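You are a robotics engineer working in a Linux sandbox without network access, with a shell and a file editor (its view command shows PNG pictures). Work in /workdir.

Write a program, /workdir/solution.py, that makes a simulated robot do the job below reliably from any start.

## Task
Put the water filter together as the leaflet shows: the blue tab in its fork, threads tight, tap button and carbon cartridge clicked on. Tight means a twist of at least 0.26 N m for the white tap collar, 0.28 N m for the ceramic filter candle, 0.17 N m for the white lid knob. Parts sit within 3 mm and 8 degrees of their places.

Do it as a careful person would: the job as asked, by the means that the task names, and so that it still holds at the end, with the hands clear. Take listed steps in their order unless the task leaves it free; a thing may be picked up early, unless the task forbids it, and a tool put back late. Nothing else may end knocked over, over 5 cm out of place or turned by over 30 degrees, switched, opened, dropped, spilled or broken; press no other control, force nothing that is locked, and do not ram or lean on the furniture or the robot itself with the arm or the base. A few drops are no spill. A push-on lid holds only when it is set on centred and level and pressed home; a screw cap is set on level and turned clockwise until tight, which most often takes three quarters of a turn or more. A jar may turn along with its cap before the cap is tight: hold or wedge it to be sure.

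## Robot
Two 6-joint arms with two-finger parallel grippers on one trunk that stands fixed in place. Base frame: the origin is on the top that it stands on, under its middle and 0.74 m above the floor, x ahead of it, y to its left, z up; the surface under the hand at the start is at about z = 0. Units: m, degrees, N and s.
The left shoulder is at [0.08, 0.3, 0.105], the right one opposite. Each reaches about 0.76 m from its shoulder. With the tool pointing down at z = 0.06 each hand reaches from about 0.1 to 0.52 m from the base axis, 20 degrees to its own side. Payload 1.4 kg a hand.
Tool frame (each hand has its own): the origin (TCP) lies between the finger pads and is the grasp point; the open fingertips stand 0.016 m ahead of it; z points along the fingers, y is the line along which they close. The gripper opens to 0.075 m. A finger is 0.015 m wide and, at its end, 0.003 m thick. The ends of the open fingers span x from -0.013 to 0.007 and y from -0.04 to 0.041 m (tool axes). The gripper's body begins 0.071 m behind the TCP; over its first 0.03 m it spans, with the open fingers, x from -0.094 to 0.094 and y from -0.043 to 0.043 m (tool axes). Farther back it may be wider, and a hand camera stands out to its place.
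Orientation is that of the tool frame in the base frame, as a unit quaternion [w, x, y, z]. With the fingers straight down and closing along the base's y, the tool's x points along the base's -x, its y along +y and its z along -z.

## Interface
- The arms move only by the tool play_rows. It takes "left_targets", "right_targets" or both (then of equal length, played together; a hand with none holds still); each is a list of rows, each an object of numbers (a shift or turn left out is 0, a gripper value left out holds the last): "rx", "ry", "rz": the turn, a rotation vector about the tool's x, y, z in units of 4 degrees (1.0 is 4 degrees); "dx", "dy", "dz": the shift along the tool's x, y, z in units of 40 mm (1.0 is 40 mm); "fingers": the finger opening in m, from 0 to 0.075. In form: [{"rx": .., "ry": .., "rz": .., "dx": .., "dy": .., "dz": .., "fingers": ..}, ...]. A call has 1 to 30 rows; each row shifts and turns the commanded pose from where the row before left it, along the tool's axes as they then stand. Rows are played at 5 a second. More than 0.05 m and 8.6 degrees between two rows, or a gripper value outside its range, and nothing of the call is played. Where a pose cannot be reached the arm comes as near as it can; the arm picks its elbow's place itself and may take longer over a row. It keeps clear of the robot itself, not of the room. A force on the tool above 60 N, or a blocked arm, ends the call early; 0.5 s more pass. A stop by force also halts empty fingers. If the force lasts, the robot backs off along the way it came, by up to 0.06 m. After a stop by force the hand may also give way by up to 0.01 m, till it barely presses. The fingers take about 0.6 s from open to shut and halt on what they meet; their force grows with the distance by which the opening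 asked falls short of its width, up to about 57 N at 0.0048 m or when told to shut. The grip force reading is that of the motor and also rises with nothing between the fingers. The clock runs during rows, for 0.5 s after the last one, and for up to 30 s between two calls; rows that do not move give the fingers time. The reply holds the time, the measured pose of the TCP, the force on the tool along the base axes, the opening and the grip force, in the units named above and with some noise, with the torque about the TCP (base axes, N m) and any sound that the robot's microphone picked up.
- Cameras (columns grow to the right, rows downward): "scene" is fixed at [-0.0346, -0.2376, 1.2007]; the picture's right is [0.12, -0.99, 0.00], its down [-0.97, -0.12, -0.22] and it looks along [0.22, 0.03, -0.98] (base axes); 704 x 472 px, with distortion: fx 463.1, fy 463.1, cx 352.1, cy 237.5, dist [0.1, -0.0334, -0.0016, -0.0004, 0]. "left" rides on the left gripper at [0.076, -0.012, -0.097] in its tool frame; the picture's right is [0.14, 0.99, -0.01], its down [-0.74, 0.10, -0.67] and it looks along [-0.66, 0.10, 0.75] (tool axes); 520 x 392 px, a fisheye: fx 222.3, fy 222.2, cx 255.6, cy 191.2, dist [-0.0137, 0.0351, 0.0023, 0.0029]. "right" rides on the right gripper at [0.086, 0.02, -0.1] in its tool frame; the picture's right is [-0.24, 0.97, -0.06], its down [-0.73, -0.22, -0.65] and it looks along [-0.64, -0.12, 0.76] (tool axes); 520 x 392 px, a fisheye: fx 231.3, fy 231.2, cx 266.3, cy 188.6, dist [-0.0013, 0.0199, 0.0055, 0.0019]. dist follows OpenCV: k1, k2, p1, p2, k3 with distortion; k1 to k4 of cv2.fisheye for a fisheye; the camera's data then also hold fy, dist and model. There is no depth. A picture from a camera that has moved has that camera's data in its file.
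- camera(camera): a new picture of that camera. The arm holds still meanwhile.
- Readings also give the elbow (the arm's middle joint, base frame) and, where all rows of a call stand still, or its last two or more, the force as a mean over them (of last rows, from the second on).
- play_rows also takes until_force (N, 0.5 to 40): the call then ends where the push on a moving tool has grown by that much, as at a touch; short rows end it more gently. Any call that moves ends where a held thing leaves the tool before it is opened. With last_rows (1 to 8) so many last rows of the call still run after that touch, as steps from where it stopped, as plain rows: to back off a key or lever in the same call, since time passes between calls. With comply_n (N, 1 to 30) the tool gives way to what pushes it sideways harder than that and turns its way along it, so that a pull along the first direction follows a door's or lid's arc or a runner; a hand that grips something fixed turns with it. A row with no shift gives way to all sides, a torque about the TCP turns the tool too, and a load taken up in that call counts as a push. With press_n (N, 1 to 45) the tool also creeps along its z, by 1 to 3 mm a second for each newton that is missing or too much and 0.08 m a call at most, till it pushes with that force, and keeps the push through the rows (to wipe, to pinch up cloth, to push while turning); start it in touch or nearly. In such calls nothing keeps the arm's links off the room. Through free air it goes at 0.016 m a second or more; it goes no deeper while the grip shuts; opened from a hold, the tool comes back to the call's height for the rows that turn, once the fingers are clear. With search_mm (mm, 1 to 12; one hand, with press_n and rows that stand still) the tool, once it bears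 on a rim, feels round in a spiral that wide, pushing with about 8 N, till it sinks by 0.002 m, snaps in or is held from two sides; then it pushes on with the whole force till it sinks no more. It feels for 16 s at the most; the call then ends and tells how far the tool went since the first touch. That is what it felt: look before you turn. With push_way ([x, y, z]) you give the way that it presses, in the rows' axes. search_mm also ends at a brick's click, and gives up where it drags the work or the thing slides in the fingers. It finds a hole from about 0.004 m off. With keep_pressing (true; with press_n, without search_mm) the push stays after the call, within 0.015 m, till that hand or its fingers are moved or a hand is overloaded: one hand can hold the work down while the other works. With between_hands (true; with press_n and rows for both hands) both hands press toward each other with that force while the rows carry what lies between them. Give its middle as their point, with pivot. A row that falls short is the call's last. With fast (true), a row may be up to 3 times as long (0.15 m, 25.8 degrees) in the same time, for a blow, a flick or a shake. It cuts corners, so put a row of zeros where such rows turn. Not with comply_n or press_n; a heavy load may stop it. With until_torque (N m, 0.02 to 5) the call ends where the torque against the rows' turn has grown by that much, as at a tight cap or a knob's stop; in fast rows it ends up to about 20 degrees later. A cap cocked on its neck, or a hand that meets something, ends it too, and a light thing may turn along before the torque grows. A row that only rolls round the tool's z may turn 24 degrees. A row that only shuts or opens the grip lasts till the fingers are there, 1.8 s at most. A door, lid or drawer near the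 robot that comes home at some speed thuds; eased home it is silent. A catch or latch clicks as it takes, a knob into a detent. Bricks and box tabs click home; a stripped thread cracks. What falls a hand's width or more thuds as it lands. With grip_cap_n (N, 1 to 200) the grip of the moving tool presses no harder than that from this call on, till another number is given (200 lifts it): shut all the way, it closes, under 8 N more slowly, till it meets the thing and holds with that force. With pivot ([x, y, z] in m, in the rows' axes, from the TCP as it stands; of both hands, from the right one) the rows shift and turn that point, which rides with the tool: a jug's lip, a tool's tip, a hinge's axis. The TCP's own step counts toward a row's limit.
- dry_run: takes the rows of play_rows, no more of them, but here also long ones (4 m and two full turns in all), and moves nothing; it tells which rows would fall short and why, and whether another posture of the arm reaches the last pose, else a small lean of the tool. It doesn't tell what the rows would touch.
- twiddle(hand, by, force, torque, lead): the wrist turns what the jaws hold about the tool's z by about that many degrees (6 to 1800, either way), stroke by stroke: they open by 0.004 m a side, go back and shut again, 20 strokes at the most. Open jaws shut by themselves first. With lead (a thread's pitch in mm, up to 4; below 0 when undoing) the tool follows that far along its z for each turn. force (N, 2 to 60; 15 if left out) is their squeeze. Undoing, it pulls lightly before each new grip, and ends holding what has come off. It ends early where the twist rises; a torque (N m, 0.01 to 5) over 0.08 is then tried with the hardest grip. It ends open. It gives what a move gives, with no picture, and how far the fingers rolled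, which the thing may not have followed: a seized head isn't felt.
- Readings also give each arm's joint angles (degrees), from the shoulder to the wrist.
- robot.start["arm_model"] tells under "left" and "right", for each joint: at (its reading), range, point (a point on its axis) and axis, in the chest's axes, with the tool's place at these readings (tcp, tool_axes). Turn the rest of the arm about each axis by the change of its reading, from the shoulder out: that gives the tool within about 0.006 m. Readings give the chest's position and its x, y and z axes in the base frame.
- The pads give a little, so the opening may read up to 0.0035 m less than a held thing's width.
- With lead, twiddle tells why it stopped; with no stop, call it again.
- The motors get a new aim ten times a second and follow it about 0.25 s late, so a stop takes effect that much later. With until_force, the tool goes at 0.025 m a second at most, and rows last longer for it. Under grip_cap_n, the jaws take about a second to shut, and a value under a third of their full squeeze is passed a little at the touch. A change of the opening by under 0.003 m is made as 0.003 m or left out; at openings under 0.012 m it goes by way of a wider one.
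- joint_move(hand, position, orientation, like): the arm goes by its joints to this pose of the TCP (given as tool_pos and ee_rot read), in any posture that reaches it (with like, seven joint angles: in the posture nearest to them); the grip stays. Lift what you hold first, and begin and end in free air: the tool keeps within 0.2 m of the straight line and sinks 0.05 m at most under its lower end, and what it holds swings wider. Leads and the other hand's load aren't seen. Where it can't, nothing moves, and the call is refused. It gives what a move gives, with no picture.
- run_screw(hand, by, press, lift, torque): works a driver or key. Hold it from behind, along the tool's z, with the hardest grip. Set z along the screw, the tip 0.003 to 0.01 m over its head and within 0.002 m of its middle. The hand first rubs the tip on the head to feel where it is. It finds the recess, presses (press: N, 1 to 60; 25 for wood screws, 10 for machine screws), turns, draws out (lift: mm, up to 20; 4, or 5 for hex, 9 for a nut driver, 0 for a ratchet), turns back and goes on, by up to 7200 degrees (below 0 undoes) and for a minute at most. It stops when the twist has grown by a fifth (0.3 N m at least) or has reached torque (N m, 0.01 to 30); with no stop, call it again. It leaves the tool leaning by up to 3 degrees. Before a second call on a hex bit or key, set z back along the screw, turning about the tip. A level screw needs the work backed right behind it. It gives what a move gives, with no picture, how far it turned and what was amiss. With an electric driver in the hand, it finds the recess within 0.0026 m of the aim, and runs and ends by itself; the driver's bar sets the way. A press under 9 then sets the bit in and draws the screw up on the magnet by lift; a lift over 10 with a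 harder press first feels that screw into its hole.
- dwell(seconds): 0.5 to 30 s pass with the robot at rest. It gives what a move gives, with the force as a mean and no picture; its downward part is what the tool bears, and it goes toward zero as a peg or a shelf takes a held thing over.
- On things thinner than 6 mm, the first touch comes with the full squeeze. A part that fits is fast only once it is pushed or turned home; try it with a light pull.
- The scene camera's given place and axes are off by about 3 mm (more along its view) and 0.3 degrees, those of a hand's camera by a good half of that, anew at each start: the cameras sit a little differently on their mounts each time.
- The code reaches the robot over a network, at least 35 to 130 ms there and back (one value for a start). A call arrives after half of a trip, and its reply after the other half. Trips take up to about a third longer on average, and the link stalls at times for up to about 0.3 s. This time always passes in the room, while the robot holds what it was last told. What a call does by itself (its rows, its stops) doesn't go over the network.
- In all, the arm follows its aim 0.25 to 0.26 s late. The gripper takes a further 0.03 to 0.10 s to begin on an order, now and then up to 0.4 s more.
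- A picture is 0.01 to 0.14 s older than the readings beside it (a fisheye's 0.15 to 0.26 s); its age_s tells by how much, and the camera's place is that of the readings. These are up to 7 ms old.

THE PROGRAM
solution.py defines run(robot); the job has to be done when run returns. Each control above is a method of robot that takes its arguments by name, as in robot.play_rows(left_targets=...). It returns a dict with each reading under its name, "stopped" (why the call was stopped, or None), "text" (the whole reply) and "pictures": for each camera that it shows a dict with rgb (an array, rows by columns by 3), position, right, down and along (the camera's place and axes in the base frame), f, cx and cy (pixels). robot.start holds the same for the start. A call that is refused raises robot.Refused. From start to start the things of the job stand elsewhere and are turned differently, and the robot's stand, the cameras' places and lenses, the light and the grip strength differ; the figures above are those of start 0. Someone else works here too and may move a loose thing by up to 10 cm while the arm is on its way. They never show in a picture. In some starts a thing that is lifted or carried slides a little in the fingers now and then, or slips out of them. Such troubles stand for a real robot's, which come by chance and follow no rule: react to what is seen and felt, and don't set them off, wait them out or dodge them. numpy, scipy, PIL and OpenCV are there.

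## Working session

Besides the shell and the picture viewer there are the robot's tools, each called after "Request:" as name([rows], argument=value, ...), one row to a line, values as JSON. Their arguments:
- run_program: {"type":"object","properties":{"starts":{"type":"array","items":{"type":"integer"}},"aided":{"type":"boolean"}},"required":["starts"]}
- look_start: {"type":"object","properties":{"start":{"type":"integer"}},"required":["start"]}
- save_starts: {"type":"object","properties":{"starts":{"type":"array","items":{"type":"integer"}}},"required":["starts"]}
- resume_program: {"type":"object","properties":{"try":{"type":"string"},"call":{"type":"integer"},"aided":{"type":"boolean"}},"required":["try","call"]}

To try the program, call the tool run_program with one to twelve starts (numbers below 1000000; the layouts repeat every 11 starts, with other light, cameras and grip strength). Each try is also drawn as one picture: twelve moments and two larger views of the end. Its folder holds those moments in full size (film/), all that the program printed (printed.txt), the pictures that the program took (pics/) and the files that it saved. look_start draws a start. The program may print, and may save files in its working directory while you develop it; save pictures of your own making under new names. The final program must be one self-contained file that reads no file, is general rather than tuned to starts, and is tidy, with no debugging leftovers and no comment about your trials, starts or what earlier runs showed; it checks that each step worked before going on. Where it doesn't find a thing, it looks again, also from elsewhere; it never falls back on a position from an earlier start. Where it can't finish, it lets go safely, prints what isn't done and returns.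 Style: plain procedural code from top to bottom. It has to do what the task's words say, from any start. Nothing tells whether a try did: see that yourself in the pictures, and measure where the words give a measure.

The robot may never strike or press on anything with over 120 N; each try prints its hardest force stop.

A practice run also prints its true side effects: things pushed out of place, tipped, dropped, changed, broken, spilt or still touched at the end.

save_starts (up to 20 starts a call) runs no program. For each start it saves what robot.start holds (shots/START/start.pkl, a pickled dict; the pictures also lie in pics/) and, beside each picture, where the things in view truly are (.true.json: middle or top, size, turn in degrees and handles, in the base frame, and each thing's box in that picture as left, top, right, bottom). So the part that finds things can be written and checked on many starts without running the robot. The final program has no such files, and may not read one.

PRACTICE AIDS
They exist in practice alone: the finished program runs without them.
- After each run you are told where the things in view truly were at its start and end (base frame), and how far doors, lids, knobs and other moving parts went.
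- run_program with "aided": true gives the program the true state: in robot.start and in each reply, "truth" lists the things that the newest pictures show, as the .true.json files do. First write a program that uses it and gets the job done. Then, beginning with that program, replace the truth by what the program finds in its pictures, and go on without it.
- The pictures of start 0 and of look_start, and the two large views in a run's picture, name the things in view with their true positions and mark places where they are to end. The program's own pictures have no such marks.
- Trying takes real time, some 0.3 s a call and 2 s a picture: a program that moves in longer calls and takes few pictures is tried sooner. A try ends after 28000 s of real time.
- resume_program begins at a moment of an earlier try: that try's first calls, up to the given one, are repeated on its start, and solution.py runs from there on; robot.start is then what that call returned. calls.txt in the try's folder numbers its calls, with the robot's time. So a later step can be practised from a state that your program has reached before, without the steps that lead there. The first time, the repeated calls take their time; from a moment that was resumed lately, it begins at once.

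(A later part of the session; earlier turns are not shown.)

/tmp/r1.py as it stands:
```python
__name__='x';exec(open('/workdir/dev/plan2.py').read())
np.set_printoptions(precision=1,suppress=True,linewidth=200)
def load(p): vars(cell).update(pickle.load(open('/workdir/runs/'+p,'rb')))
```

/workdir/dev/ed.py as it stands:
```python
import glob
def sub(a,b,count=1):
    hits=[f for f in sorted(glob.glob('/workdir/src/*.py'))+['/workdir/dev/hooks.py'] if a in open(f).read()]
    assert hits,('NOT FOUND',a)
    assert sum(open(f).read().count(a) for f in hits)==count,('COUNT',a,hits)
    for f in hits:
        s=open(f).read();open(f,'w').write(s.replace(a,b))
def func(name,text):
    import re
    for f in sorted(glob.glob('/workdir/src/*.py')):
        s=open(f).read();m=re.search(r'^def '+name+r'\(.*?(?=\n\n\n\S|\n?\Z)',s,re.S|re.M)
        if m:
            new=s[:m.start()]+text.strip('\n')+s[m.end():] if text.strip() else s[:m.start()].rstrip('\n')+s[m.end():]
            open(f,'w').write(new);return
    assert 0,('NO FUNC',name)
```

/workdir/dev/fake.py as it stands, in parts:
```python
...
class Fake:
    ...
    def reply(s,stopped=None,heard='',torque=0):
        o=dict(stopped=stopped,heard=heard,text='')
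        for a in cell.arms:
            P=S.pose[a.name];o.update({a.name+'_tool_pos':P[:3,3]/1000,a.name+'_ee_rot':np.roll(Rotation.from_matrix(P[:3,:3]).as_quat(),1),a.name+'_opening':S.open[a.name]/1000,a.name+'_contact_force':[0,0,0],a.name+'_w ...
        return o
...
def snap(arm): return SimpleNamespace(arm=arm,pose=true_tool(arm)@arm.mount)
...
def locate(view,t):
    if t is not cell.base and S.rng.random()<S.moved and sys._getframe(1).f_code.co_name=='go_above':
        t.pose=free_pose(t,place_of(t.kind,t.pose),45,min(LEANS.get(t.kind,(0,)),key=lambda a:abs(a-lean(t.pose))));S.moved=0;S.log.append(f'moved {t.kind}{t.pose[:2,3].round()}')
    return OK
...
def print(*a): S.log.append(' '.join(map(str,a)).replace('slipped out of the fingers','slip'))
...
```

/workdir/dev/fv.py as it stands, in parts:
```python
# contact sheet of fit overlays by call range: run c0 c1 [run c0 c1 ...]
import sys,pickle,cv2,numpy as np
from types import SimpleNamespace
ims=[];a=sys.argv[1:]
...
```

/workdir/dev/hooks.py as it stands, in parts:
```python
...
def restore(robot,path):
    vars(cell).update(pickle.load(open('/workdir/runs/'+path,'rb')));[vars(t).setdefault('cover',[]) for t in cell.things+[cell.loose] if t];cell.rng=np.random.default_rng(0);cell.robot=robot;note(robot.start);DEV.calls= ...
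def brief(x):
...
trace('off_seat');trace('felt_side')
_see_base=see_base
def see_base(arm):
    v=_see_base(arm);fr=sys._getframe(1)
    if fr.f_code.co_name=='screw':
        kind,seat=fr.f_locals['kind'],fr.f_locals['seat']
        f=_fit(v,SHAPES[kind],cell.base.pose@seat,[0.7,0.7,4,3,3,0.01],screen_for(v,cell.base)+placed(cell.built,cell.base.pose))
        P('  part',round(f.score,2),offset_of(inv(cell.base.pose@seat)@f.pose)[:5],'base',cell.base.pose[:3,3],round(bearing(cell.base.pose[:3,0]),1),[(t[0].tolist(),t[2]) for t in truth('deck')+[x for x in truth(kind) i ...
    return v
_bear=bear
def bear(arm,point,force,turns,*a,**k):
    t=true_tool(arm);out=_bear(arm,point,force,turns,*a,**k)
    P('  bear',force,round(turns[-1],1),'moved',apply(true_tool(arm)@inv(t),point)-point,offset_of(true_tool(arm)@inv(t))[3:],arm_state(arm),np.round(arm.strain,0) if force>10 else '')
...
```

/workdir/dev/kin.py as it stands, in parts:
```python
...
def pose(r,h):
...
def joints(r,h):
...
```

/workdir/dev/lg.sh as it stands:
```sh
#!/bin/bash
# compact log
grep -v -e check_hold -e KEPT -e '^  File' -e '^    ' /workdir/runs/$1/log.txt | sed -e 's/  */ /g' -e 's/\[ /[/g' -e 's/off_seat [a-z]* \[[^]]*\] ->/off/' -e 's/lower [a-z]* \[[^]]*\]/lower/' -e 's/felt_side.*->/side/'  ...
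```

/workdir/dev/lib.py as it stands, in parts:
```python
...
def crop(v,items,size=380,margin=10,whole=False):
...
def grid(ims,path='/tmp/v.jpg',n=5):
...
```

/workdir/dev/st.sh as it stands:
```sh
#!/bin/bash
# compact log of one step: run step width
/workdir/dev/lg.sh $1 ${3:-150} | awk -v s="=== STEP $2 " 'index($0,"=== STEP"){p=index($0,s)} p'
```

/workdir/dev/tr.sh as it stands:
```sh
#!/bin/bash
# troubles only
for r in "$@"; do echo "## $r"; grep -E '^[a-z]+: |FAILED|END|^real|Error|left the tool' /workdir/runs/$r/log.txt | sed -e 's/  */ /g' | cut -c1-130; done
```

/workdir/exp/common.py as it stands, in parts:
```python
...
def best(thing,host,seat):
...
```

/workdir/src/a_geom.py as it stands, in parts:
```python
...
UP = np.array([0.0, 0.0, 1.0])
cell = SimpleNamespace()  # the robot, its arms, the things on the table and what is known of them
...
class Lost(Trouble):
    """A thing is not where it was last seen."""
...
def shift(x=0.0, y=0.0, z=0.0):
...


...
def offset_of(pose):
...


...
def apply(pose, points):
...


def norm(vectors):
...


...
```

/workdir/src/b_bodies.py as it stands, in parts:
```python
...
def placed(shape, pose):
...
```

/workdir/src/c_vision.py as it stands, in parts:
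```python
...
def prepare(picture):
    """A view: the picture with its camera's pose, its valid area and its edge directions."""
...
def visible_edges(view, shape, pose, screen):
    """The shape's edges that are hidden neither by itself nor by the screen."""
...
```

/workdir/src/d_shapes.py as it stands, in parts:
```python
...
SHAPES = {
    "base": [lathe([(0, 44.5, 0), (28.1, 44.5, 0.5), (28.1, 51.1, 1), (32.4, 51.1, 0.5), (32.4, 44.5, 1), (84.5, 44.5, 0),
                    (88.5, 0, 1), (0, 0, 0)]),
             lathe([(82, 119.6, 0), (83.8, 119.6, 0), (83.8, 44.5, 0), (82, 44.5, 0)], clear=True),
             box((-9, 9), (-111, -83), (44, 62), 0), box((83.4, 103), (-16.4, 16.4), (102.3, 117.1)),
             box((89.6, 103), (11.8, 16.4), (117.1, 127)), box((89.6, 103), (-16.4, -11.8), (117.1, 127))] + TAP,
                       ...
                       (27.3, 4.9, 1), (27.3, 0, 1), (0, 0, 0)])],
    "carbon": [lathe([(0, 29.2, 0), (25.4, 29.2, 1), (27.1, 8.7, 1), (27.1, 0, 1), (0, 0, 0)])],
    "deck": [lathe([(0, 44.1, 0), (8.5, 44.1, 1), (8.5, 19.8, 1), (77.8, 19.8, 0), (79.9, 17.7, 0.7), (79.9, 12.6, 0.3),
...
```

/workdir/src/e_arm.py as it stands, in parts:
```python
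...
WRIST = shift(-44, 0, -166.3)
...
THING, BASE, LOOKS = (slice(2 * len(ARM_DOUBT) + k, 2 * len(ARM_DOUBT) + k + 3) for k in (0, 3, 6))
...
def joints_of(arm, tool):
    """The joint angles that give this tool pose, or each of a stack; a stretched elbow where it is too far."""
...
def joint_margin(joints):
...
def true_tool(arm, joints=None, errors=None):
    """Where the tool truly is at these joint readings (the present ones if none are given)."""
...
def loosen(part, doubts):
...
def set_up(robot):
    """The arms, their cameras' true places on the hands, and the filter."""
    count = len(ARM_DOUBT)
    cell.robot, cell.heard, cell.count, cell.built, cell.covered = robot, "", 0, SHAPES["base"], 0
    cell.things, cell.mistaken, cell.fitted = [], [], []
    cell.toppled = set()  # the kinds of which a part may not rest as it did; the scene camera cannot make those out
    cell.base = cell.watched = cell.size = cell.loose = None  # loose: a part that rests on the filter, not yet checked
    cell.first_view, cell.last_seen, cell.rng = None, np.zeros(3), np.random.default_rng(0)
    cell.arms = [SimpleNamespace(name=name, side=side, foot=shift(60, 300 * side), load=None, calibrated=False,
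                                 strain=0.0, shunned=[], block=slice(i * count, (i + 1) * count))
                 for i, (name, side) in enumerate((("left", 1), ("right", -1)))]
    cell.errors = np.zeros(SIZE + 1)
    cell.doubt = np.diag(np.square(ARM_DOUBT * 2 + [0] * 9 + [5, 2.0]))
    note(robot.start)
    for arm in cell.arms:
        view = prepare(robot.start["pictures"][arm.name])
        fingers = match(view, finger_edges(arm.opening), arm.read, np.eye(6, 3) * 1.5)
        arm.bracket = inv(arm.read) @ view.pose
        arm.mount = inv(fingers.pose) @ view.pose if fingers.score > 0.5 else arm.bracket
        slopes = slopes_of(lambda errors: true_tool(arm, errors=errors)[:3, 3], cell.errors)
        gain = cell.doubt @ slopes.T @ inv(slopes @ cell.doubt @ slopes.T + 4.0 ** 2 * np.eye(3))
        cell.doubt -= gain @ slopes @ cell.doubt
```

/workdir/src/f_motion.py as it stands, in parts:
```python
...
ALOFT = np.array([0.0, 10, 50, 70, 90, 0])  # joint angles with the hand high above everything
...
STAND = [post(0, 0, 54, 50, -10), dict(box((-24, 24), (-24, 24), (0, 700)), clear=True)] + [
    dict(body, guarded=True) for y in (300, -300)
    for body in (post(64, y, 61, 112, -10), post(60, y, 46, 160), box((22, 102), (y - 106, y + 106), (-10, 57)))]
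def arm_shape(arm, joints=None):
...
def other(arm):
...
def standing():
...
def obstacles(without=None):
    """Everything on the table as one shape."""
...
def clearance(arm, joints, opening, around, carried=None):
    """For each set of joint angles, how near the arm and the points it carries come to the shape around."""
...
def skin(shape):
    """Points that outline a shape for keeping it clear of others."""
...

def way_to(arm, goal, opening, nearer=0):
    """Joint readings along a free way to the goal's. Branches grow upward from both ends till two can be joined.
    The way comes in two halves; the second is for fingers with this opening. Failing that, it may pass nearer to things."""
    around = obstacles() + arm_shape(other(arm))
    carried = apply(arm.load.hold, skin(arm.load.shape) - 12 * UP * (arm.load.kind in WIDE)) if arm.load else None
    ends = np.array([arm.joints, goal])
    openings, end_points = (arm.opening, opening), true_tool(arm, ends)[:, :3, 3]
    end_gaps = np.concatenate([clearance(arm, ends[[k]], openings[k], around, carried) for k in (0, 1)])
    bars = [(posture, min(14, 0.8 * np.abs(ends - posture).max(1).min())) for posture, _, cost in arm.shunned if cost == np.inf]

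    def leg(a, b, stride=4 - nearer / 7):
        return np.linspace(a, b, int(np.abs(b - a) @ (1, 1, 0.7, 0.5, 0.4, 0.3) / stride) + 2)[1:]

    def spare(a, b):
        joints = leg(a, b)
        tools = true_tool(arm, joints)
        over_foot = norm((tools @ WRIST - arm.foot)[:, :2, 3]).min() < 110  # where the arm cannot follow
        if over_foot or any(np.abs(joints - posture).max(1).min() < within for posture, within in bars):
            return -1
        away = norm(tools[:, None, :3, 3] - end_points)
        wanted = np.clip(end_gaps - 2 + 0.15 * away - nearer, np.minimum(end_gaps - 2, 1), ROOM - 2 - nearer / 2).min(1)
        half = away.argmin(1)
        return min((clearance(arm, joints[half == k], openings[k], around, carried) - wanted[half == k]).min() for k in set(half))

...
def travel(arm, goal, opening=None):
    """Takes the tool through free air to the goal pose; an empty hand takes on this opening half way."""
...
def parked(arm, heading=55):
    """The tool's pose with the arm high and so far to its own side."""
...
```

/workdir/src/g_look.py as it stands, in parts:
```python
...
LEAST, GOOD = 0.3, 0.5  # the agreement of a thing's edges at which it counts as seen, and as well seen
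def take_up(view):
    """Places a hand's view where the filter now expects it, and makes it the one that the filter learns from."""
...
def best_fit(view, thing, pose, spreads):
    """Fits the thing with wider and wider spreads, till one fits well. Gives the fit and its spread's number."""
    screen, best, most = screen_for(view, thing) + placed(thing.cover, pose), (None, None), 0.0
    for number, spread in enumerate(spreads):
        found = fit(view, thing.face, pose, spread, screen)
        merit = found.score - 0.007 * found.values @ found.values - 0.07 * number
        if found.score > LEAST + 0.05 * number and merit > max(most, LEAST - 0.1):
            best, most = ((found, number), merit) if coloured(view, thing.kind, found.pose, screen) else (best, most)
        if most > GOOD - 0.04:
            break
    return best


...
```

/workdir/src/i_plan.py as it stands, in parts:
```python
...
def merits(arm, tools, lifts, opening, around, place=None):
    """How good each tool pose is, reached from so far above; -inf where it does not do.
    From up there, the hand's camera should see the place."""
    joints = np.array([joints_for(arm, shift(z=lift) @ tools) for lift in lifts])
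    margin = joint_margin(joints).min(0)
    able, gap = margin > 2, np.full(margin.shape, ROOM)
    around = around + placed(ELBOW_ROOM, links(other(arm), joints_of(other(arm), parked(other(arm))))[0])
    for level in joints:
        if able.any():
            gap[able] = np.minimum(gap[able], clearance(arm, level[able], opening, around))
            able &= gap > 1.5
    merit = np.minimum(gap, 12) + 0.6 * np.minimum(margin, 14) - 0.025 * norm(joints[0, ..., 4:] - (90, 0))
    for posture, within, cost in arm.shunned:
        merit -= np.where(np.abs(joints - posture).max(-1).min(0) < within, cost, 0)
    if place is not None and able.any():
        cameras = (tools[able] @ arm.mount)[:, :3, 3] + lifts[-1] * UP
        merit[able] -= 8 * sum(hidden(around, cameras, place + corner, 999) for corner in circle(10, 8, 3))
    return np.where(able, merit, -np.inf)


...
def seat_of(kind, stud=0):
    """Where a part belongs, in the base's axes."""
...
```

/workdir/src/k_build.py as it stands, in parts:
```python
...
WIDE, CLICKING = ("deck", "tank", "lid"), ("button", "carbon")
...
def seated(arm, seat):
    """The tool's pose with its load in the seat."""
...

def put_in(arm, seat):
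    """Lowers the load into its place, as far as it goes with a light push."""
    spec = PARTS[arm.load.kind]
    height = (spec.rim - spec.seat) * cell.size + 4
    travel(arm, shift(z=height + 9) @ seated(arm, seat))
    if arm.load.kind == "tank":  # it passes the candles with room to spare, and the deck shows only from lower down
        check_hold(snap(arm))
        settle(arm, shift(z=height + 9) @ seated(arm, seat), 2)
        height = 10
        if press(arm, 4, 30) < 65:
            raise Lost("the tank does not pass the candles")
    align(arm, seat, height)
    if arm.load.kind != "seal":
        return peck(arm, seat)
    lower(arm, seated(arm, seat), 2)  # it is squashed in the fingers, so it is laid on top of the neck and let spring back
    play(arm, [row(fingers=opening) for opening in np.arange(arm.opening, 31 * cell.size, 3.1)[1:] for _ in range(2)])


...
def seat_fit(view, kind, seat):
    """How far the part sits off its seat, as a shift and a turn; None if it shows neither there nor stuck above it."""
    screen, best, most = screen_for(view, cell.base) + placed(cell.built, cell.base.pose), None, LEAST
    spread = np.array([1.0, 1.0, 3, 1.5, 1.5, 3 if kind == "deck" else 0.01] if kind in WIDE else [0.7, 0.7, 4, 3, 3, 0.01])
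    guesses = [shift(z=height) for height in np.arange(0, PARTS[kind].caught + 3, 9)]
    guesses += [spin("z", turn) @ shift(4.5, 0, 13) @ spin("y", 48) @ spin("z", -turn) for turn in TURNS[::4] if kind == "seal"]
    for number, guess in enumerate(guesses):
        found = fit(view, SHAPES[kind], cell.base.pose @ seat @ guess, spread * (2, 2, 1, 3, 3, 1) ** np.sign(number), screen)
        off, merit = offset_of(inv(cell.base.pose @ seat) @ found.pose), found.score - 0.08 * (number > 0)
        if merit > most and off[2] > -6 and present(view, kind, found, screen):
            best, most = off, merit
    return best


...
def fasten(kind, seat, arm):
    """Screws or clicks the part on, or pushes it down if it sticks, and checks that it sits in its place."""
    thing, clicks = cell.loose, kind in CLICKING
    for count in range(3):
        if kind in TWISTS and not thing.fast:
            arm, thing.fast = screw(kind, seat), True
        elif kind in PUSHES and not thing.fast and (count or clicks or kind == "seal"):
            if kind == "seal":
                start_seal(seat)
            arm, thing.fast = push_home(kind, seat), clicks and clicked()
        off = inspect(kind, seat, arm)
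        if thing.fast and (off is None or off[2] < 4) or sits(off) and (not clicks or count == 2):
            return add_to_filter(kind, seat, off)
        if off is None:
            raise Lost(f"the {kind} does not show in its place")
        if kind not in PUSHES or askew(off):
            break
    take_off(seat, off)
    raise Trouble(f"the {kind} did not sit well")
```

View /tmp/v.jpg

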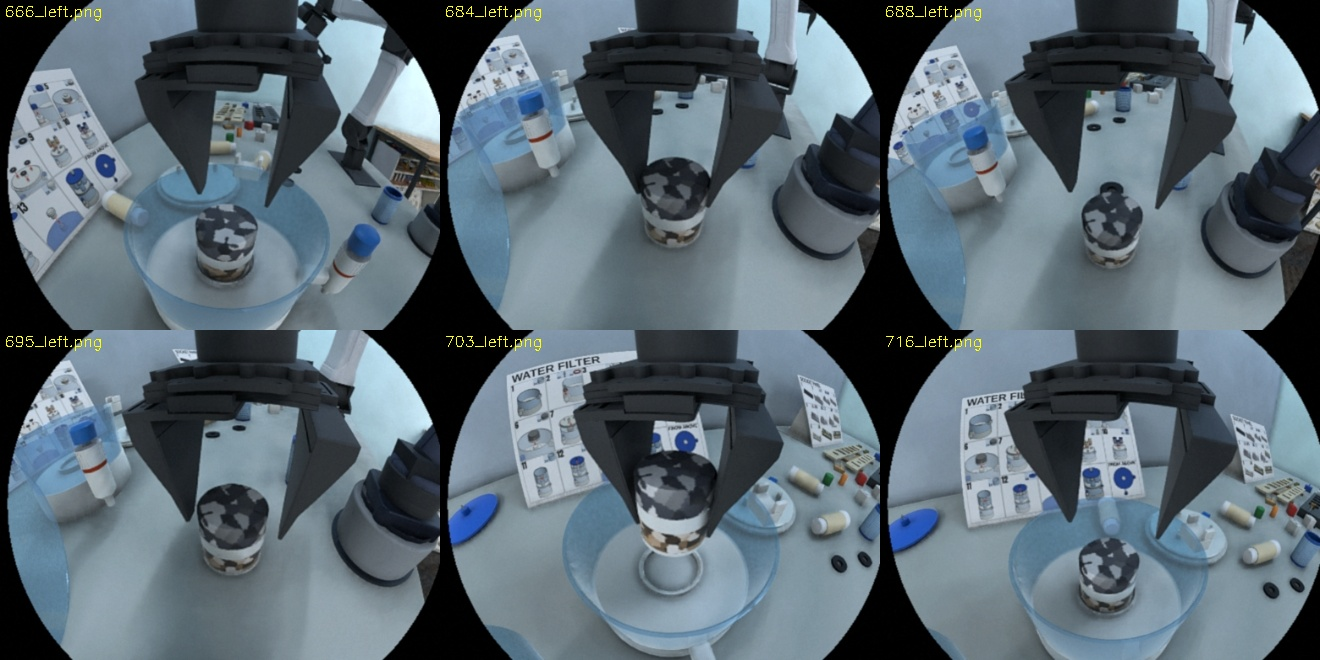

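```bash
cd /workdir && cat > dev/sheet.py <<'E'
import cv2,numpy as np
def bright(im): return np.clip(im*(170/np.percentile(im,90)),0,255).astype(np.uint8)
def sheet(ims,labels=(),path='/tmp/v.jpg',cols=3,scale=1):
    ims=list(ims)+[ims[0]*0]*(-len(ims)%cols);cv2.imwrite(path,np.vstack([np.hstack(ims[i:i+cols]) for i in range(0,len(ims),cols)]))
E
cat dev/lib.py | cut -c1-250; dev/st.sh 074_start46 5 200 | grep -E 'seat_check|snap|>>|take_off|lower|IN by' | cut -c1-150 | head -24
```

```text
import sys,glob,pickle,json,time,os
for f in sorted(glob.glob('/workdir/src/[a-y]_*.py')): exec(compile(open(f).read(),f,'exec'))
np.set_printoptions(precision=2,suppress=True,linewidth=170)
sys.path.insert(0,'/workdir/dev')
from sheet import sheet,bright
def crop(v,items,size=380,margin=10,whole=False):
    px=[project(v,P,e[0],e[1])[0] for P,e in items];al=np.concatenate(px);al=al[sample(v.valid,al[None])[0]>0] if len(al) else al
    if len(al)<3 or whole: al=np.array([[0,0],v.valid.shape[::-1]])
    c=(al.max(0)+al.min(0))/2;r=(al.max(0)-al.min(0)).max()/2+margin;z=size/2/r
    M=np.array([[-z,0,z*c[0]+size/2],[0,-z,z*c[1]+size/2]]) if v.model=='fisheye' else np.array([[z,0,-z*c[0]+size/2],[0,z,-z*c[1]+size/2]])
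    im=cv2.warpAffine(np.clip(v.rgb*190,0,255).astype(np.uint8),M,(size,size),flags=cv2.INTER_CUBIC)
    for p,col in zip(px,[(255,0,0),(0,255,0),(255,255,0),(0,255,255)]*9):
        for u in p@M[:,:2].T+M[:,2]: cv2.circle(im,tuple(np.round(u*8).astype(int).tolist()),8,col,-1,cv2.LINE_AA,3)
    return im
from PIL import Image
_PICS={}
def pic(r,i):
    if r not in _PICS: _PICS[r]=sorted(glob.glob(f'/workdir/runs/{r}/pics/*.png'),key=lambda p:int(p.split('/')[-1].split('_')[0]))
    f=_PICS[r][i+2];d=json.load(open(f[:-3]+'json'));d['rgb']=np.array(Image.open(f))[...,:3];return d
def fit_view(r,f):
    v=prepare(pic(r,f['pic']));assert norm(v.pose[:3,3]-f['cam'][:3,3])<60,(r,f['call']);v.pose=f['cam'];return v
def fits_of(r): return pickle.load(open(f'/workdir/runs/{r}/fits.pkl','rb'))
def grid(ims,path='/tmp/v.jpg',n=5):
    s=ims[0].shape[0];W=np.zeros((s*((len(ims)+n-1)//n),s*min(n,len(ims)),3),np.uint8)
    for i,im in enumerate(ims): W[i//n*s:i//n*s+s,i%n*s:i%n*s+s]=im
    cv2.imwrite(path,W[:,:,::-1])
RUNS=[p.split('/')[-2] for p in sorted(glob.glob('/workdir/runs/07*/fits.pkl'))]
[473|747] lower -> 9.1 F[-1.2 0.4 4.5] T[-0.03, 0.02, -0.01] o47.3 z100.3
[474|747] IN by readings [0.5 0.5 10.9 0.1 -0.1 -0.2]
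[485|761] lower 5 -> 6.2 F[1.2 -1.2 5.9] T[0.05, 0.09, 0.02] o4.8 z117.3
[488|764] >> heard: snap | heard=snap
[491|768] seat_check left carbon [0. 0. 76.6] -> [-1.1 -2.9 5.2 19.3 -7. 0. ]
[494|772] seat_check left carbon [0. 0. 76.6] -> [2.1 -2.1 4.8 14.6 13.5 0. ]
[497|778] seat_check left carbon [0. 0. 76.6] -> [-0.1 0.1 -0.3 -0.2 0. -0. ]
[498|778] seat_check left carbon [0. 0. 76.6] -> [-3.2 -0.7 5.3 4.3 -21.3 0. ]
[501|785] seat_check left carbon [0. 0. 76.6] -> [2. -2. 4.6 15. 13.2 0. ]
[504|791] seat_check left carbon [0. 0. 76.6] -> [-0.1 0.1 -0.5 0. 0. 0. ]
[505|791] seat_check left carbon [0. 0. 76.6] -> [-3.3 -0.5 5.9 4.5 -20.8 0. ]
[508|798] seat_check left carbon [0. 0. 76.6] -> [1.8 -2. 4.5 15.5 13.2 0. ]
[511|804] seat_check left carbon [0. 0. 76.6] -> [-3.2 -0.6 5.4 3.9 -21.1 0. ]
[517|813] take_off [0. 0. 76.6] [-3.2 -0.6 5.4 4.5 -20.8 0. ] -> None
[532|842] lower -> 41.9 F[-1.1 0.4 3.6] T[-0.01, 0.01, -0.03] o47.3 z46.7
[554|870] lower -> -2.7 F[2. -1.8 -0.9] T[0.02, 0.04, 0.0] o47.9 z88.1
[554|870] IN by readings [-0.6 -0.6 -3. -0.1 -0.6 0.3]
[564|882] lower 5 -> -0.7 F[0.9 -0.9 3.6] T[-0.02, 0.04, 0.0] o6.1 z110.5
[572|893] seat_check left carbon [0. 0. 76.6] -> [-0.5 -1.3 1.5 6.7 -2.6 -0. ]
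[575|897] seat_check left carbon [0. 0. 76.6] -> [2. -2.2 5.1 13.8 14.3 -0. ]
[578|902] seat_check left carbon [0. 0. 76.6] -> [-2.3 -0.3 4.3 3.9 -21.4 -0. ]
[586|914] lower 5 -> -0.4 F[0.8 -0.6 3.4] T[0.06, 0.03, -0.02] o6.1 z110.8
[594|925] seat_check left carbon [0. 0. 76.6] -> [0.2 -0. 0.4 -0.6 0.5 0. ]
[602|935] lower 5 -> -0.4 F[1.4 -1.1 3.6] T[0.05, 0.07, 0.01] o6.5 z110.8
```

```bash
cd /workdir && cat > /tmp/r2.py <<'E'
exec(open('/tmp/r1.py').read())
def offline_snap(r,n,opening=None):
    f=glob.glob(f'/workdir/runs/{r}/pics/{n:03d}_*.png')[0];d=json.load(open(f[:-3]+'json'));d['rgb']=np.array(Image.open(f))[...,:3]
    arm=cell.arms['right' in f];view=prepare(d);view.arm,view.joints=arm,joints_of(arm,view.pose@inv(arm.bracket));arm.joints=view.joints
    other(arm).joints=joints_of(other(arm),parked(other(arm)))
    if opening is not None: arm.opening=opening
    return take_up(view)
_fit=fit;IMS=[]
def fit(view,shape,pose,spread,screen):
    f=_fit(view,shape,pose,spread,screen);e=visible_edges(view,shape,f.pose,screen)
    im=crop(view,[(f.pose,e)],300) if len(e[0]) else np.zeros((300,300,3),np.uint8);cv2.putText(im,f'{f.score:.2f} v{norm(f.values):.1f} n{len(e[0])}',(2,14),0,0.5,(255,255,0),1);IMS.append(im);return f
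E
cat > /tmp/a3.py <<'E'
exec(open('/tmp/r2.py').read())
for n in (663,666,716):
    load('074_start46/p5.pkl');v=offline_snap('074_start46',n,45);loosen(BASE,(1.5,1.5,1));locate(v,cell.base);print(seat_fit(v,'carbon',seat_of('carbon')))
grid(IMS,n=3)
print(SHAPES['carbon'][0]['corners'])
E
python3 /tmp/a3.py
```

```text
[ 2.  -1.2  4.6 15.1 13.5 -0. ]
[ -2.1  -0.2   4.8   4.2 -21.6  -0. ]
[-1.2 -3.1  5.3 18.9 -7.2  0. ]
[[ 0.  29.2  0. ]
 [25.4 29.2  1. ]
 [27.1  8.7  1. ]
 [27.1  0.   1. ]
 [ 0.   0.   0. ]]
```

View /tmp/v.jpg

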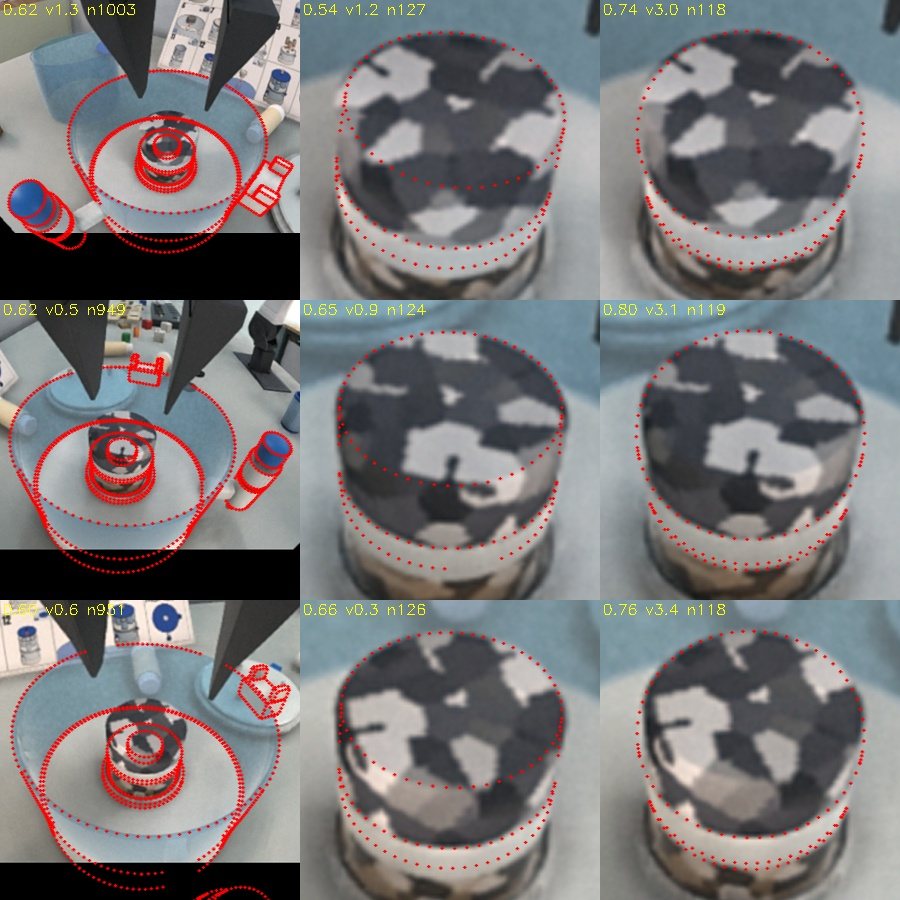

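```bash
cd /workdir && grep -n carbon src/d_shapes.py; python3 - <<'E'
exec(open('/workdir/dev/ed.py').read())
sub("(25.4, 29.2, 1)","(25.4, 29.2, 0.3)")
sub('''        off, merit = offset_of(inv(cell.base.pose @ seat) @ found.pose), found.score - 0.08 * (number > 0)
''','''        off = offset_of(inv(cell.base.pose @ seat) @ found.pose)
        merit = found.score - 0.08 * (number > 0) - 0.006 * found.values @ found.values
''')
sub("if thing.fast and (off is None or off[2] < 4) or","if thing.fast and (clicks or off is None or off[2] < 4) or")
E
python3 /tmp/a3.py; dev/st.sh 074_start39 17 200 | cut -c1-170 | head -14; python3 dev/fv.py 074_start39 $(dev/st.sh 074_start39 17 | grep -m1 ' off ' | sed 's/\[\([0-9]*\).*/\1/' | awk '{print $1-2,$1+3}')
```

```text
22:    "carbon": [lathe([(0, 29.2, 0), (25.4, 29.2, 1), (27.1, 8.7, 1), (27.1, 0, 1), (0, 0, 0)])],
38:         "collar": (0, 90, 180), "button": (0, 90, 180), "mineral": (0, 90), "carbon": (0, 90), "seal": (0, 90), "washer": (0, 90)}
[ 0.1  0.2  0.1 -2.   0.2  0. ]
[ 0.3  0.5 -0.4 -0.9 -0.2  0. ]
[ 0.  -0.3 -0.2 -1.1 -1.2  0. ]
[[ 0.  29.2  0. ]
 [25.4 29.2  0.3]
 [27.1  8.7  1. ]
 [27.1  0.   1. ]
 [ 0.   0.   0. ]]
[944|1620] === STEP 17 ('lid', 0)
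[944|1620] next_carry lid [377. 2.6 226.6] -> (lid[454. -237. -0.] plan(right w0 t40 10>140 sFalse m35) None)
[950|1632] go_above lid[452. -238. -0.] plan(right w0 t40 10>140 sFalse m35) -> True
[955|1638] grip right lid 0 -> None F[1.8 0.2 0.7] T[-0.03, 0.09, 0.01] o21.4 z37.3
[959|1646] off [-1.4 -2. 23. -0.6 0.2 -0.4]
lid: the filter's base is not where it was seen
[969|1664] survey -> view missing []
[974|1677] lower -> 15.3 F[-0.5 0.1 4.7] T[0.03, 0.14, 0.03] o21.4 z36.2
[978|1681] set_down right [340. -260. -0.4] 10.0 -> None
[978|1681] next_carry lid [376.7 3. 226.6] -> (lid[345. -262. -0.] plan(right w0 t40 10>140 sFalse m35) None)
[984|1685] go_above lid[344. -263. -0.] plan(right w0 t40 10>140 sFalse m35) -> True
[988|1691] grip right lid 0 -> None F[0.5 0. -0.3] T[0.02, -0.07, 0.0] o21.4 z37.4
[992|1696] off [-1.7 0.5 20.5 -0.8 -0.6 -0.8]
lid: the filter's base is not where it was seen
```

View /tmp/v.jpg

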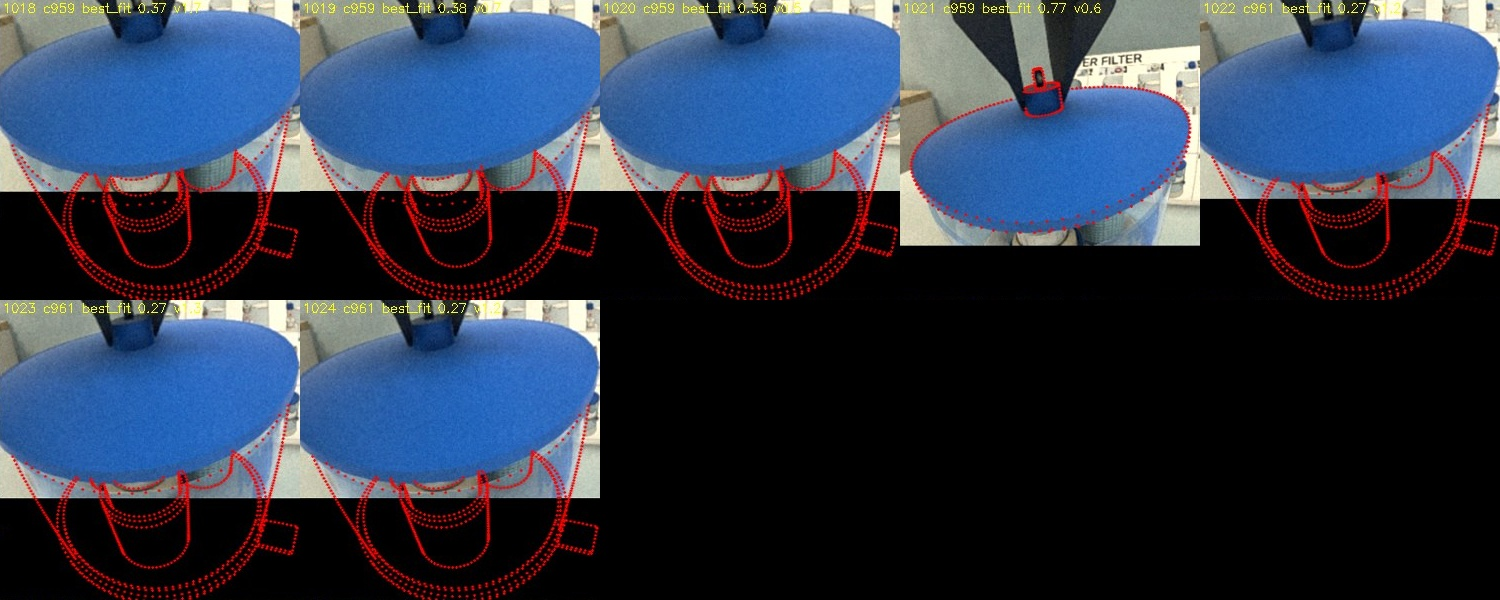

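```bash
cd /workdir && cat /tmp/q1.py; cat > /tmp/q2.py <<'E'
import pickle,glob,re,numpy as np
out={}
for f in sorted(glob.glob('/workdir/runs/07*/fits.pkl')):
    r=f.split('/')[-2];L=open(f'/workdir/runs/{r}/log.txt').read()
    st=[(int(a),k) for a,k in re.findall(r"\[(\d+)\|\d+\] === STEP \d+ \('(\w+)'",L)]
    F=pickle.load(open(f,'rb'));best={}
    for x in F:
        if x['who']=='locate' and x['pose'][2,3]<20 and len(x['shape'])>2 and x['shape'][0]['high'][0]>70 and not(len(x['shape'])<7 and x['shape'][0].get('id',('',))[0]=='deck' and x['shape'][0]['pose'][2,3]<50):
            best[x['call']]=max(best.get(x['call'],0),x['found'].score)
    for c,s in best.items():
        k=[k for a,k in st if a<c]
        if k and s<0.36: out.setdefault(k[-1],[]).append(f'{r[1:3]}_{r[9:]}:{c}:{s:.2f}')
for k,v in out.items(): print(k,' '.join(v))
E
python3 /tmp/q2.py
```

```text
import pickle,re,glob,numpy as np,collections
for d in sorted(glob.glob('/workdir/runs/07[0124]_*')):
    try: F=pickle.load(open(d+'/fits.pkl','rb'))
    except Exception: continue
    L=open(d+'/log.txt').read().split('\n');kind='';calls={}
    for l in L:
        m=re.match(r"\[\d+\|\d+\] === STEP \d+ \('(\w+)",l)
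        if m: kind=m[1]
        m=re.match(r"\[(\d+)\|\d+\] (off_seat|seat_check|  part)",l)
        if m: calls[int(m[1])]=kind
    S=collections.defaultdict(list);best={}
    for f in F:
        if f['who']=='locate' and f['call'] in calls: best.setdefault(f['call'],f['found'].score)
    for c,s in best.items(): S[calls[c]].append(s)
    print(d[-11:],' '.join(f'{k[:4]} {min(v):.2f}' for k,v in S.items()),'| lid',np.round(S['lid'],2)[:8])
lid 70_21:876:0.00 71_27:980:0.00 72_39:853:0.31 72_39:855:0.33 72_39:859:0.00 72_47:1046:0.35 72_47:1050:0.00 74_39:961:0.27 74_39:992:0.30 74_39:994:0.25 74_39:1026:0.27 74_39:1057:0.32 74_39:1059:0.29 74_44:881:0.24 74_45:1003:0.35 74_45:1012:0.00 74_49:1272:0.32 74_52:968:0.34
candle 70_25:782:0.32 74_42:1167:0.36
tank 70_25:1084:0.28 71_26:881:0.10 71_26:914:0.06 71_26:948:0.07 71_26:981:0.08 72_37:758:0.35 72_37:760:0.35 72_39:831:0.35 72_39:833:0.34 72_39:835:0.35 74_45:980:0.36 74_49:1245:0.32
sleeve 74_39:863:0.35
```

```bash
cd /workdir && python3 - <<'E'
exec(open('/workdir/dev/ed.py').read())
sub('''    for number, spread in enumerate(spreads):
        found = fit(view, thing.face''','''    least = LEAST - 0.07 * bool(thing is cell.base and view.arm.load)  # a load hides much of the filter
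    for number, spread in enumerate(spreads):
        found = fit(view, thing.face''')
sub("if found.score > LEAST + 0.05 * number and merit > max(most, LEAST - 0.1):","if found.score > (LEAST + 0.05 * number if number else least) and merit > max(most, least - 0.1):")
func('see_base','''
def see_base(arm):
    """Takes a picture and finds the filter in it; that may fail if this hand has only just seen it. Gives the view."""
    view = snap(arm)
    if locate(view, cell.base):
        arm.saw_base = cell.reply["time_s"]
    elif cell.reply["time_s"] > arm.saw_base + 20:
        raise Lost("the filter's base is not where it was seen")
    return view
''')
sub("strain=0.0, shunned=[], block","strain=0.0, shunned=[], saw_base=-np.inf, block")
sub('''    travel(arm, shift(z=height + 9) @ seated(arm, seat))
    if arm.load.kind == "tank":''','''    if arm.load.kind == "lid":
        look_past(arm, shift(z=height + 24) @ seated(arm, seat))
    travel(arm, shift(z=height + 9) @ seated(arm, seat))
    if arm.load.kind == "tank":''')
sub('''def put_in(arm, seat):''','''def look_past(arm, tool):
    """Looks at the filter from both sides of this tool pose, at which the load hides it."""
    for aside in (tool @ shift(y=side) for side in (-85, 85)):
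        if merits(arm, aside[None], (0,), arm.opening, obstacles()) > 8:
            travel(arm, aside)
            with suppress(Lost):
                see_base(arm)


def put_in(arm, seat):''')
sub("cell.rng=np.random.default_rng(0);cell.robot=robot","[vars(a).setdefault('saw_base',-99) for a in cell.arms];cell.rng=np.random.default_rng(0);cell.robot=robot")
E
dev/tr.sh 074_start42; cat /tmp/w1.py /tmp/w2.py; ls /tmp/ways | head -30
```

```text
## 074_start42
seal: the seal does not show in the fingers
seal: the seal did not sit well
collar: no free way for the left arm
washer: the washer does not go into its place
washer: the washer is not where it was seen
[1013|1652] >> stopped in row 5 (left hand): the held thing left the tool; the commanded pose is now the measured one
candle: the candle slipped out of the fingers
sleeve: no free way for the left arm
sleeve: no free way for the left arm
sleeve: no free way for the left arm
sleeve: no free way for the left arm
[1436|2502] FAILED sleeve Trouble('the sleeve could not be fitted')
[1645|2919] END failed ['sleeve']
real 5609 cpu 505 {'play_rows': [565, 1444, 1631], 'dry_run': [166, 106, 0], 'camera': [349, 224, 0], 'play_rows+press': [262, 183
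exec(open('/tmp/r1.py').read())
import glob
for f in sorted(glob.glob('/tmp/ways/*.pkl')):
    st,name,goal,opening,who=pickle.load(open(f,'rb'));vars(cell).update(st);arm=cell.arms[name=='right']
    around = obstacles() + arm_shape(other(arm))
    carried = apply(arm.load.hold, skin(arm.load.shape) - 12 * UP * (arm.load.kind in WIDE)) if arm.load else None
    print(f[10:],who,arm.load and arm.load.kind,arm.joints,goal,true_tool(arm)[:3,3],true_tool(arm,goal)[:3,3])
    for q,o in((arm.joints,arm.opening),(goal,opening)):
        Q=np.array([leaning(arm,shift(z=z)@true_tool(arm,q)) for z in range(0,130,12)])
        print('   up',clearance(arm,Q,o,around,carried),'hand',clearance(arm,Q[:4],o,around),joint_margin(Q)[::3],norm((true_tool(arm,q) @ WRIST - arm.foot)[:2, 3]).round())
    ok=0;t0=time.time()
    for k in range(6):
        try: way_to(arm,goal,opening);ok+=1
        except Trouble: pass
    print('   ok',ok,round(time.time()-t0))
exec(open('/tmp/r1.py').read())
st,name,goal,opening,who=pickle.load(open(sys.argv[1],'rb'));vars(cell).update(st);arm=cell.arms[name=='right']
carried = apply(arm.load.hold, skin(arm.load.shape) - 12 * UP * (arm.load.kind in WIDE)) if arm.load else None
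O=[(t.kind+str(t.pose[:2,3].round()),placed(t.shape,t.pose)) for t in standing()]+[('other',arm_shape(other(arm))),('low',cell.clutter[:1]),('tall',cell.clutter[1:]),('stand',STAND)]
for d in [(0,0,1),(-.3,0,1),(-1,0,1),(-1,-1,1),(0,-1,1),(-1,-1,0)]:
    Q=joints_for(arm,np.array([shift(*np.array(d)*z)@true_tool(arm) for z in range(0,100,12)]))
    print(d,joint_margin(Q).round(),[(n,c.round()) for n,sh in O if (c:=clearance(arm,Q,arm.opening,sh,carried)).min()<20])
110_knob_0.pkl
121_knob_1.pkl
143_knob_2.pkl
146_sleeve_10.pkl
146_sleeve_3.pkl
146_sleeve_4.pkl
146_sleeve_5.pkl
146_sleeve_6.pkl
146_sleeve_7.pkl
146_sleeve_8.pkl
146_sleeve_9.pkl
154_knob_11.pkl
165_knob_12.pkl
168_collar_13.pkl
179_sleeve_14.pkl
179_sleeve_15.pkl
179_sleeve_16.pkl
179_sleeve_17.pkl
179_sleeve_18.pkl
179_sleeve_19.pkl
179_sleeve_20.pkl
179_sleeve_21.pkl
187_knob_22.pkl
201_collar_23.pkl
```

```bash
cd /workdir && rm /tmp/ways/146_sleeve_{4,5,6,7,8,9}.pkl /tmp/ways/179_sleeve_{15,16,17,18,19,20,21}.pkl /tmp/ways/{121,143,154}_*; python3 /tmp/w1.py | cut -c1-260; dev/st.sh 074_start42 2 200 | cut -c1-150 | head -8;  for s in 13 14 15; do dev/st.sh 074_start42 $s 200 | grep -E 'next_c|go_ab|no free|grip' | cut -c1-150 | head -6; done
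```

```text
110_knob_0.pkl ['travel', 'set_down', 'fetch', 'place'] knob [-90.5  -4.1 127.6  71.4  87.5   8.4] [50.6 23.6 97.7 71.9 81.1 28.7] [ 76.9 433.6  62.2] [199.5  60.2  51.2]
   up [12.1 12.1 15.4 17.4 22.  22.  22.  22.  22.  22.  22. ] hand [13.6 13.6 16.5 22. ] [16.6  7.9  0.   0.3] 220.0
   up [22. 22. 22. 22. 22. 22. 22. 22. 22. 22. 22.] hand [22. 22. 22. 22.] [16.1  8.4  0.5  1. ] 350.0
   ok 2 105
146_sleeve_10.pkl ['travel', 'go_above', 'fetch', 'place'] None [-101.6  -16.3   93.1   65.9   91.8   -0.6] [-85.8 -46.6 142.3  68.9 121.6  55.9] [-15.1 580.1 260. ] [  2.2 429.   91. ]
   up [22. 22. 22. 22. 22. 22. 22. 22. 22. 22. 22.] hand [22. 22. 22. 22.] [22.1 13.7  4.3  0.9] 217.0
   up [14.7 22.  22.  22.  22.  22.  22.  22.  22.  22.  22. ] hand [14.7 22.  22.  22. ] [19.1 12.1  5.5  0. ] 98.0
   ok 0 4
146_sleeve_3.pkl ['travel', 'go_above', 'fetch', 'place'] None [-52.5 -14.4  92.1  65.4  91.1  -1.2] [-85.8 -46.6 142.3  68.9 121.6  55.9] [226.3 537.6 260. ] [  2.2 429.   91. ]
   up [22. 22. 22. 22. 22. 22. 22. 22. 22. 22. 22.] hand [22. 22. 22. 22.] [22.6 14.2  4.6  1.2] 217.0
   up [14.7 22.  22.  22.  22.  22.  22.  22.  22.  22.  22. ] hand [14.7 22.  22.  22. ] [19.1 12.1  5.5  0. ] 98.0
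   ok 0 4
165_knob_12.pkl ['travel', 'set_down', 'fetch', 'place'] knob [-91.5  -4.  127.5  71.4  87.7   7.5] [50.6 23.6 97.7 71.9 81.1 28.7] [ 73.4 433.9  62.2] [199.5  60.2  51.2]
   up [12.4 12.4 15.4 17.7 22.  22.  22.  22.  22.  22.  22. ] hand [13.9 13.9 16.7 22. ] [16.6  7.9  0.   0.3] 221.0
   up [22. 22. 22. 22. 22. 22. 22. 22. 22. 22. 22.] hand [22. 22. 22. 22.] [16.1  8.4  0.5  1. ] 350.0
   ok 3 72
168_collar_13.pkl ['travel', 'park', 'calibrate', 'hold_base'] None [ 30.7 -46.7 135.5  60.7 109.8  26.7] [-52.5 -14.4  92.1  65.4  91.1  -1.2] [213.3 246.4 133. ] [226.3 537.6 260. ]
   up [19.2 21.5 22.  22.  22.  22.  22.  22.  22.  22.  22. ] hand [19.2 21.5 22.  22. ] [27.3 21.  14.8  8.4] 101.0
   up [22. 22. 22. 22. 22. 22. 22. 22. 22. 22. 22.] hand [22. 22. 22. 22.] [22.6 14.2  4.6  1.2] 217.0
   ok 0 4
179_sleeve_14.pkl ['travel', 'go_above', 'fetch', 'place'] None [-52.5 -14.4  92.1  65.4  91.1  -1.2] [-59.6 -47.8 143.1  65.2 118.7  47.1] [226.3 537.6 260. ] [ 72.7 441.3  91. ]
   up [22. 22. 22. 22. 22. 22. 22. 22. 22. 22. 22.] hand [22. 22. 22. 22.] [22.6 14.2  4.6  1.2] 217.0
   up [ 9.3 15.8 22.  22.  22.  22.  22.  22.  22.  22.  22. ] hand [ 9.3 15.8 22.  22. ] [22.8 16.   9.5  3.1] 94.0
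   ok 0 4
187_knob_22.pkl ['travel', 'set_down', 'fetch', 'place'] knob [-87.2   0.3 125.4  73.4  89.1   1.9] [61.  26.5 94.8 70.8 73.6 48.3] [ 75.  433.1  62.2] [140.1  -0.   51.2]
   up [11.  11.  15.4 16.1 22.  22.  22.  22.  22.  22.  22. ] hand [15.4 15.4 17.5 22. ] [14.6  5.9  0.3  0.2] 232.0
   up [22. 22. 22. 22. 22. 22. 22. 22. 22. 22. 22.] hand [22. 22. 22. 22.] [17.2  9.6  1.8  1. ] 363.0
   ok 3 75
201_collar_23.pkl ['travel', 'park', 'calibrate', 'hold_base'] None [ 30.7 -45.8 135.2  60.  109.7  25.9] [-52.5 -14.4  92.1  65.4  91.1  -1.2] [216.5 244.9 133.8] [226.3 537.6 260. ]
   up [20.3 22.  22.  22.  22.  22.  22.  22.  22.  22.  22. ] hand [20.3 22.  22.  22. ] [28.  21.6 15.3  8.8] 104.0
   up [22. 22. 22. 22. 22. 22. 22. 22. 22. 22. 22.] hand [22. 22. 22. 22.] [22.6 14.2  4.6  1.2] 217.0
   ok 6 1
[315|501] === STEP 2 ('collar', 0)
[315|501] next_carry collar [217.1 246.1 69.5] -> (collar[182. 517. -5.] plan(left w0 t32 20>130 s30.0 m15) None)
collar: no free way for the left arm
[325|528] survey -> view missing []
[325|528] next_carry collar [217.1 246.1 69.5] -> (collar[182. 517. -5.] plan(left w0 t32 20>130 s30.0 m15) None)
[330|543] examine view collar[178. 518. -5.] [178.4 517.7 -5.3] 5 -> fit(0.58 v0.0 l0)
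[333|546] go_above collar[178. 518. -5.] plan(left w0 t32 20>130 s30.0 m15) -> True
[336|551] grip left collar 0 -> None F[0.1 0.8 0.3] T[0.0, -0.01, 0.0] o29.0 z15.3
[1375|2403] next_carry sleeve [345.4 277.7 120.6] -> (sleeve[268. -111. -6.] plan(left w0 t44 -60>70 sFalse m33) None)
[1379|2409] go_above sleeve[265. -114. -6.] plan(left w0 t44 -60>70 sFalse m33) -> True
[1384|2419] grip left sleeve 0 -> None F[0.2 -0.1 -0.3] T[0.01, -0.01, 0.01] o43.4 z53.5
[1398|2444] next_carry sleeve [369.5 206.5 120.6] -> (sleeve[3. 432. -6.] plan(left w0 t36 160>110 sFalse m26) None)
[1403|2455] go_above sleeve[4. 430. -6.] plan(left w0 t36 160>110 sFalse m26) -> False
[1403|2455] next_carry sleeve [369.5 206.5 120.6] -> (sleeve[4. 430. -6.] plan(left w0 t36 150>110 sFalse m24) None)
sleeve: no free way for the left arm
[1412|2470] next_carry sleeve [369.5 206.5 120.6] -> (sleeve[4. 430. -6.] plan(left w0 t36 150>110 sFalse m24) None)
sleeve: no free way for the left arm
[1440|2510] next_carry sleeve [295.8 221. 120.6] -> (sleeve[574. -154. -6.] plan(right w0 t60 10>170 sFalse m32) None)
[1446|2518] go_above sleeve[575. -156. -6.] plan(right w0 t60 10>170 sFalse m32) -> True
[1449|2527] grip right sleeve 0 -> None F[-0.1 0.1 -0.1] T[0.03, 0.03, -0.01] o43.2 z50.9
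```

```bash
cd /workdir && python3 - <<'E'
exec(open('/workdir/dev/ed.py').read())
sub('''def way_to(arm, goal, opening, nearer=0):''','''def off_foot(arm, tools):
    """How far the wrist keeps out of the space over the arm's foot, where the arm cannot follow its rows."""
    return norm((tools @ WRIST - arm.foot)[..., :2, 3]) - 110


def way_to(arm, goal, opening, nearer=0):''')
sub('''        over_foot = norm((tools @ WRIST - arm.foot)[:, :2, 3]).min() < 110  # where the arm cannot follow
        if over_foot or any(''','''        if off_foot(arm, tools).min() < innermost or any(''')
sub('''    bars = [(posture''','''    innermost = min(off_foot(arm, true_tool(arm, ends)).min() - 4, 0)
    bars = [(posture''')
sub('''    margin = joint_margin(joints).min(0)
    able''','''    margin = np.minimum(joint_margin(joints).min(0), off_foot(arm, tools) / 3 + 4)
    able''')
E
cat > /tmp/w3.py <<'E'
exec(open('/tmp/r1.py').read())
st,name,goal,opening,who=pickle.load(open(sys.argv[1],'rb'));vars(cell).update(st);arm=cell.arms[name=='right']
carried = apply(arm.load.hold, skin(arm.load.shape) - 12 * UP * (arm.load.kind in WIDE)) if arm.load else None
O=[(t.kind+str(t.pose[:2,3].round()),placed(t.shape,t.pose)) for t in standing()]+[('other',arm_shape(other(arm))),('low',cell.clutter[:1]),('tall',cell.clutter[1:]),('stand',STAND)]
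np.set_printoptions(precision=0)
a=np.r_[arm.joints[0],ALOFT[1:]];b=np.r_[goal[0],ALOFT[1:]]
print(true_tool(arm,a)[:3,3],other(arm).joints,arm.shunned)
for p,q in((arm.joints,a),(a,b),(b,goal)):
    Q=np.linspace(p,q,20);print([(n,c.round()) for n,sh in O if (c:=clearance(arm,Q,arm.opening,sh,carried)).min()<20])
E
python3 /tmp/w3.py /tmp/ways/110_knob_0.pkl;python3 /tmp/w3.py /tmp/ways/187_knob_22.pkl
```

```text
[ 59. 704. 346.] [-55. -18.  93.  62.  91.  -0.] []
[('stand', array([12., 22., 22., 22., 22., 22., 22., 22., 22., 22., 22., 22., 22., 22., 22., 22., 22., 22., 22., 22.]))]
[]
[]
[ 82. 703. 346.] [-55. -18.  93.  62.  91.  -0.] []
[('stand', array([11., 22., 22., 22., 22., 22., 22., 22., 22., 22., 22., 22., 22., 22., 22., 22., 22., 22., 22., 22.]))]
[]
[]
```

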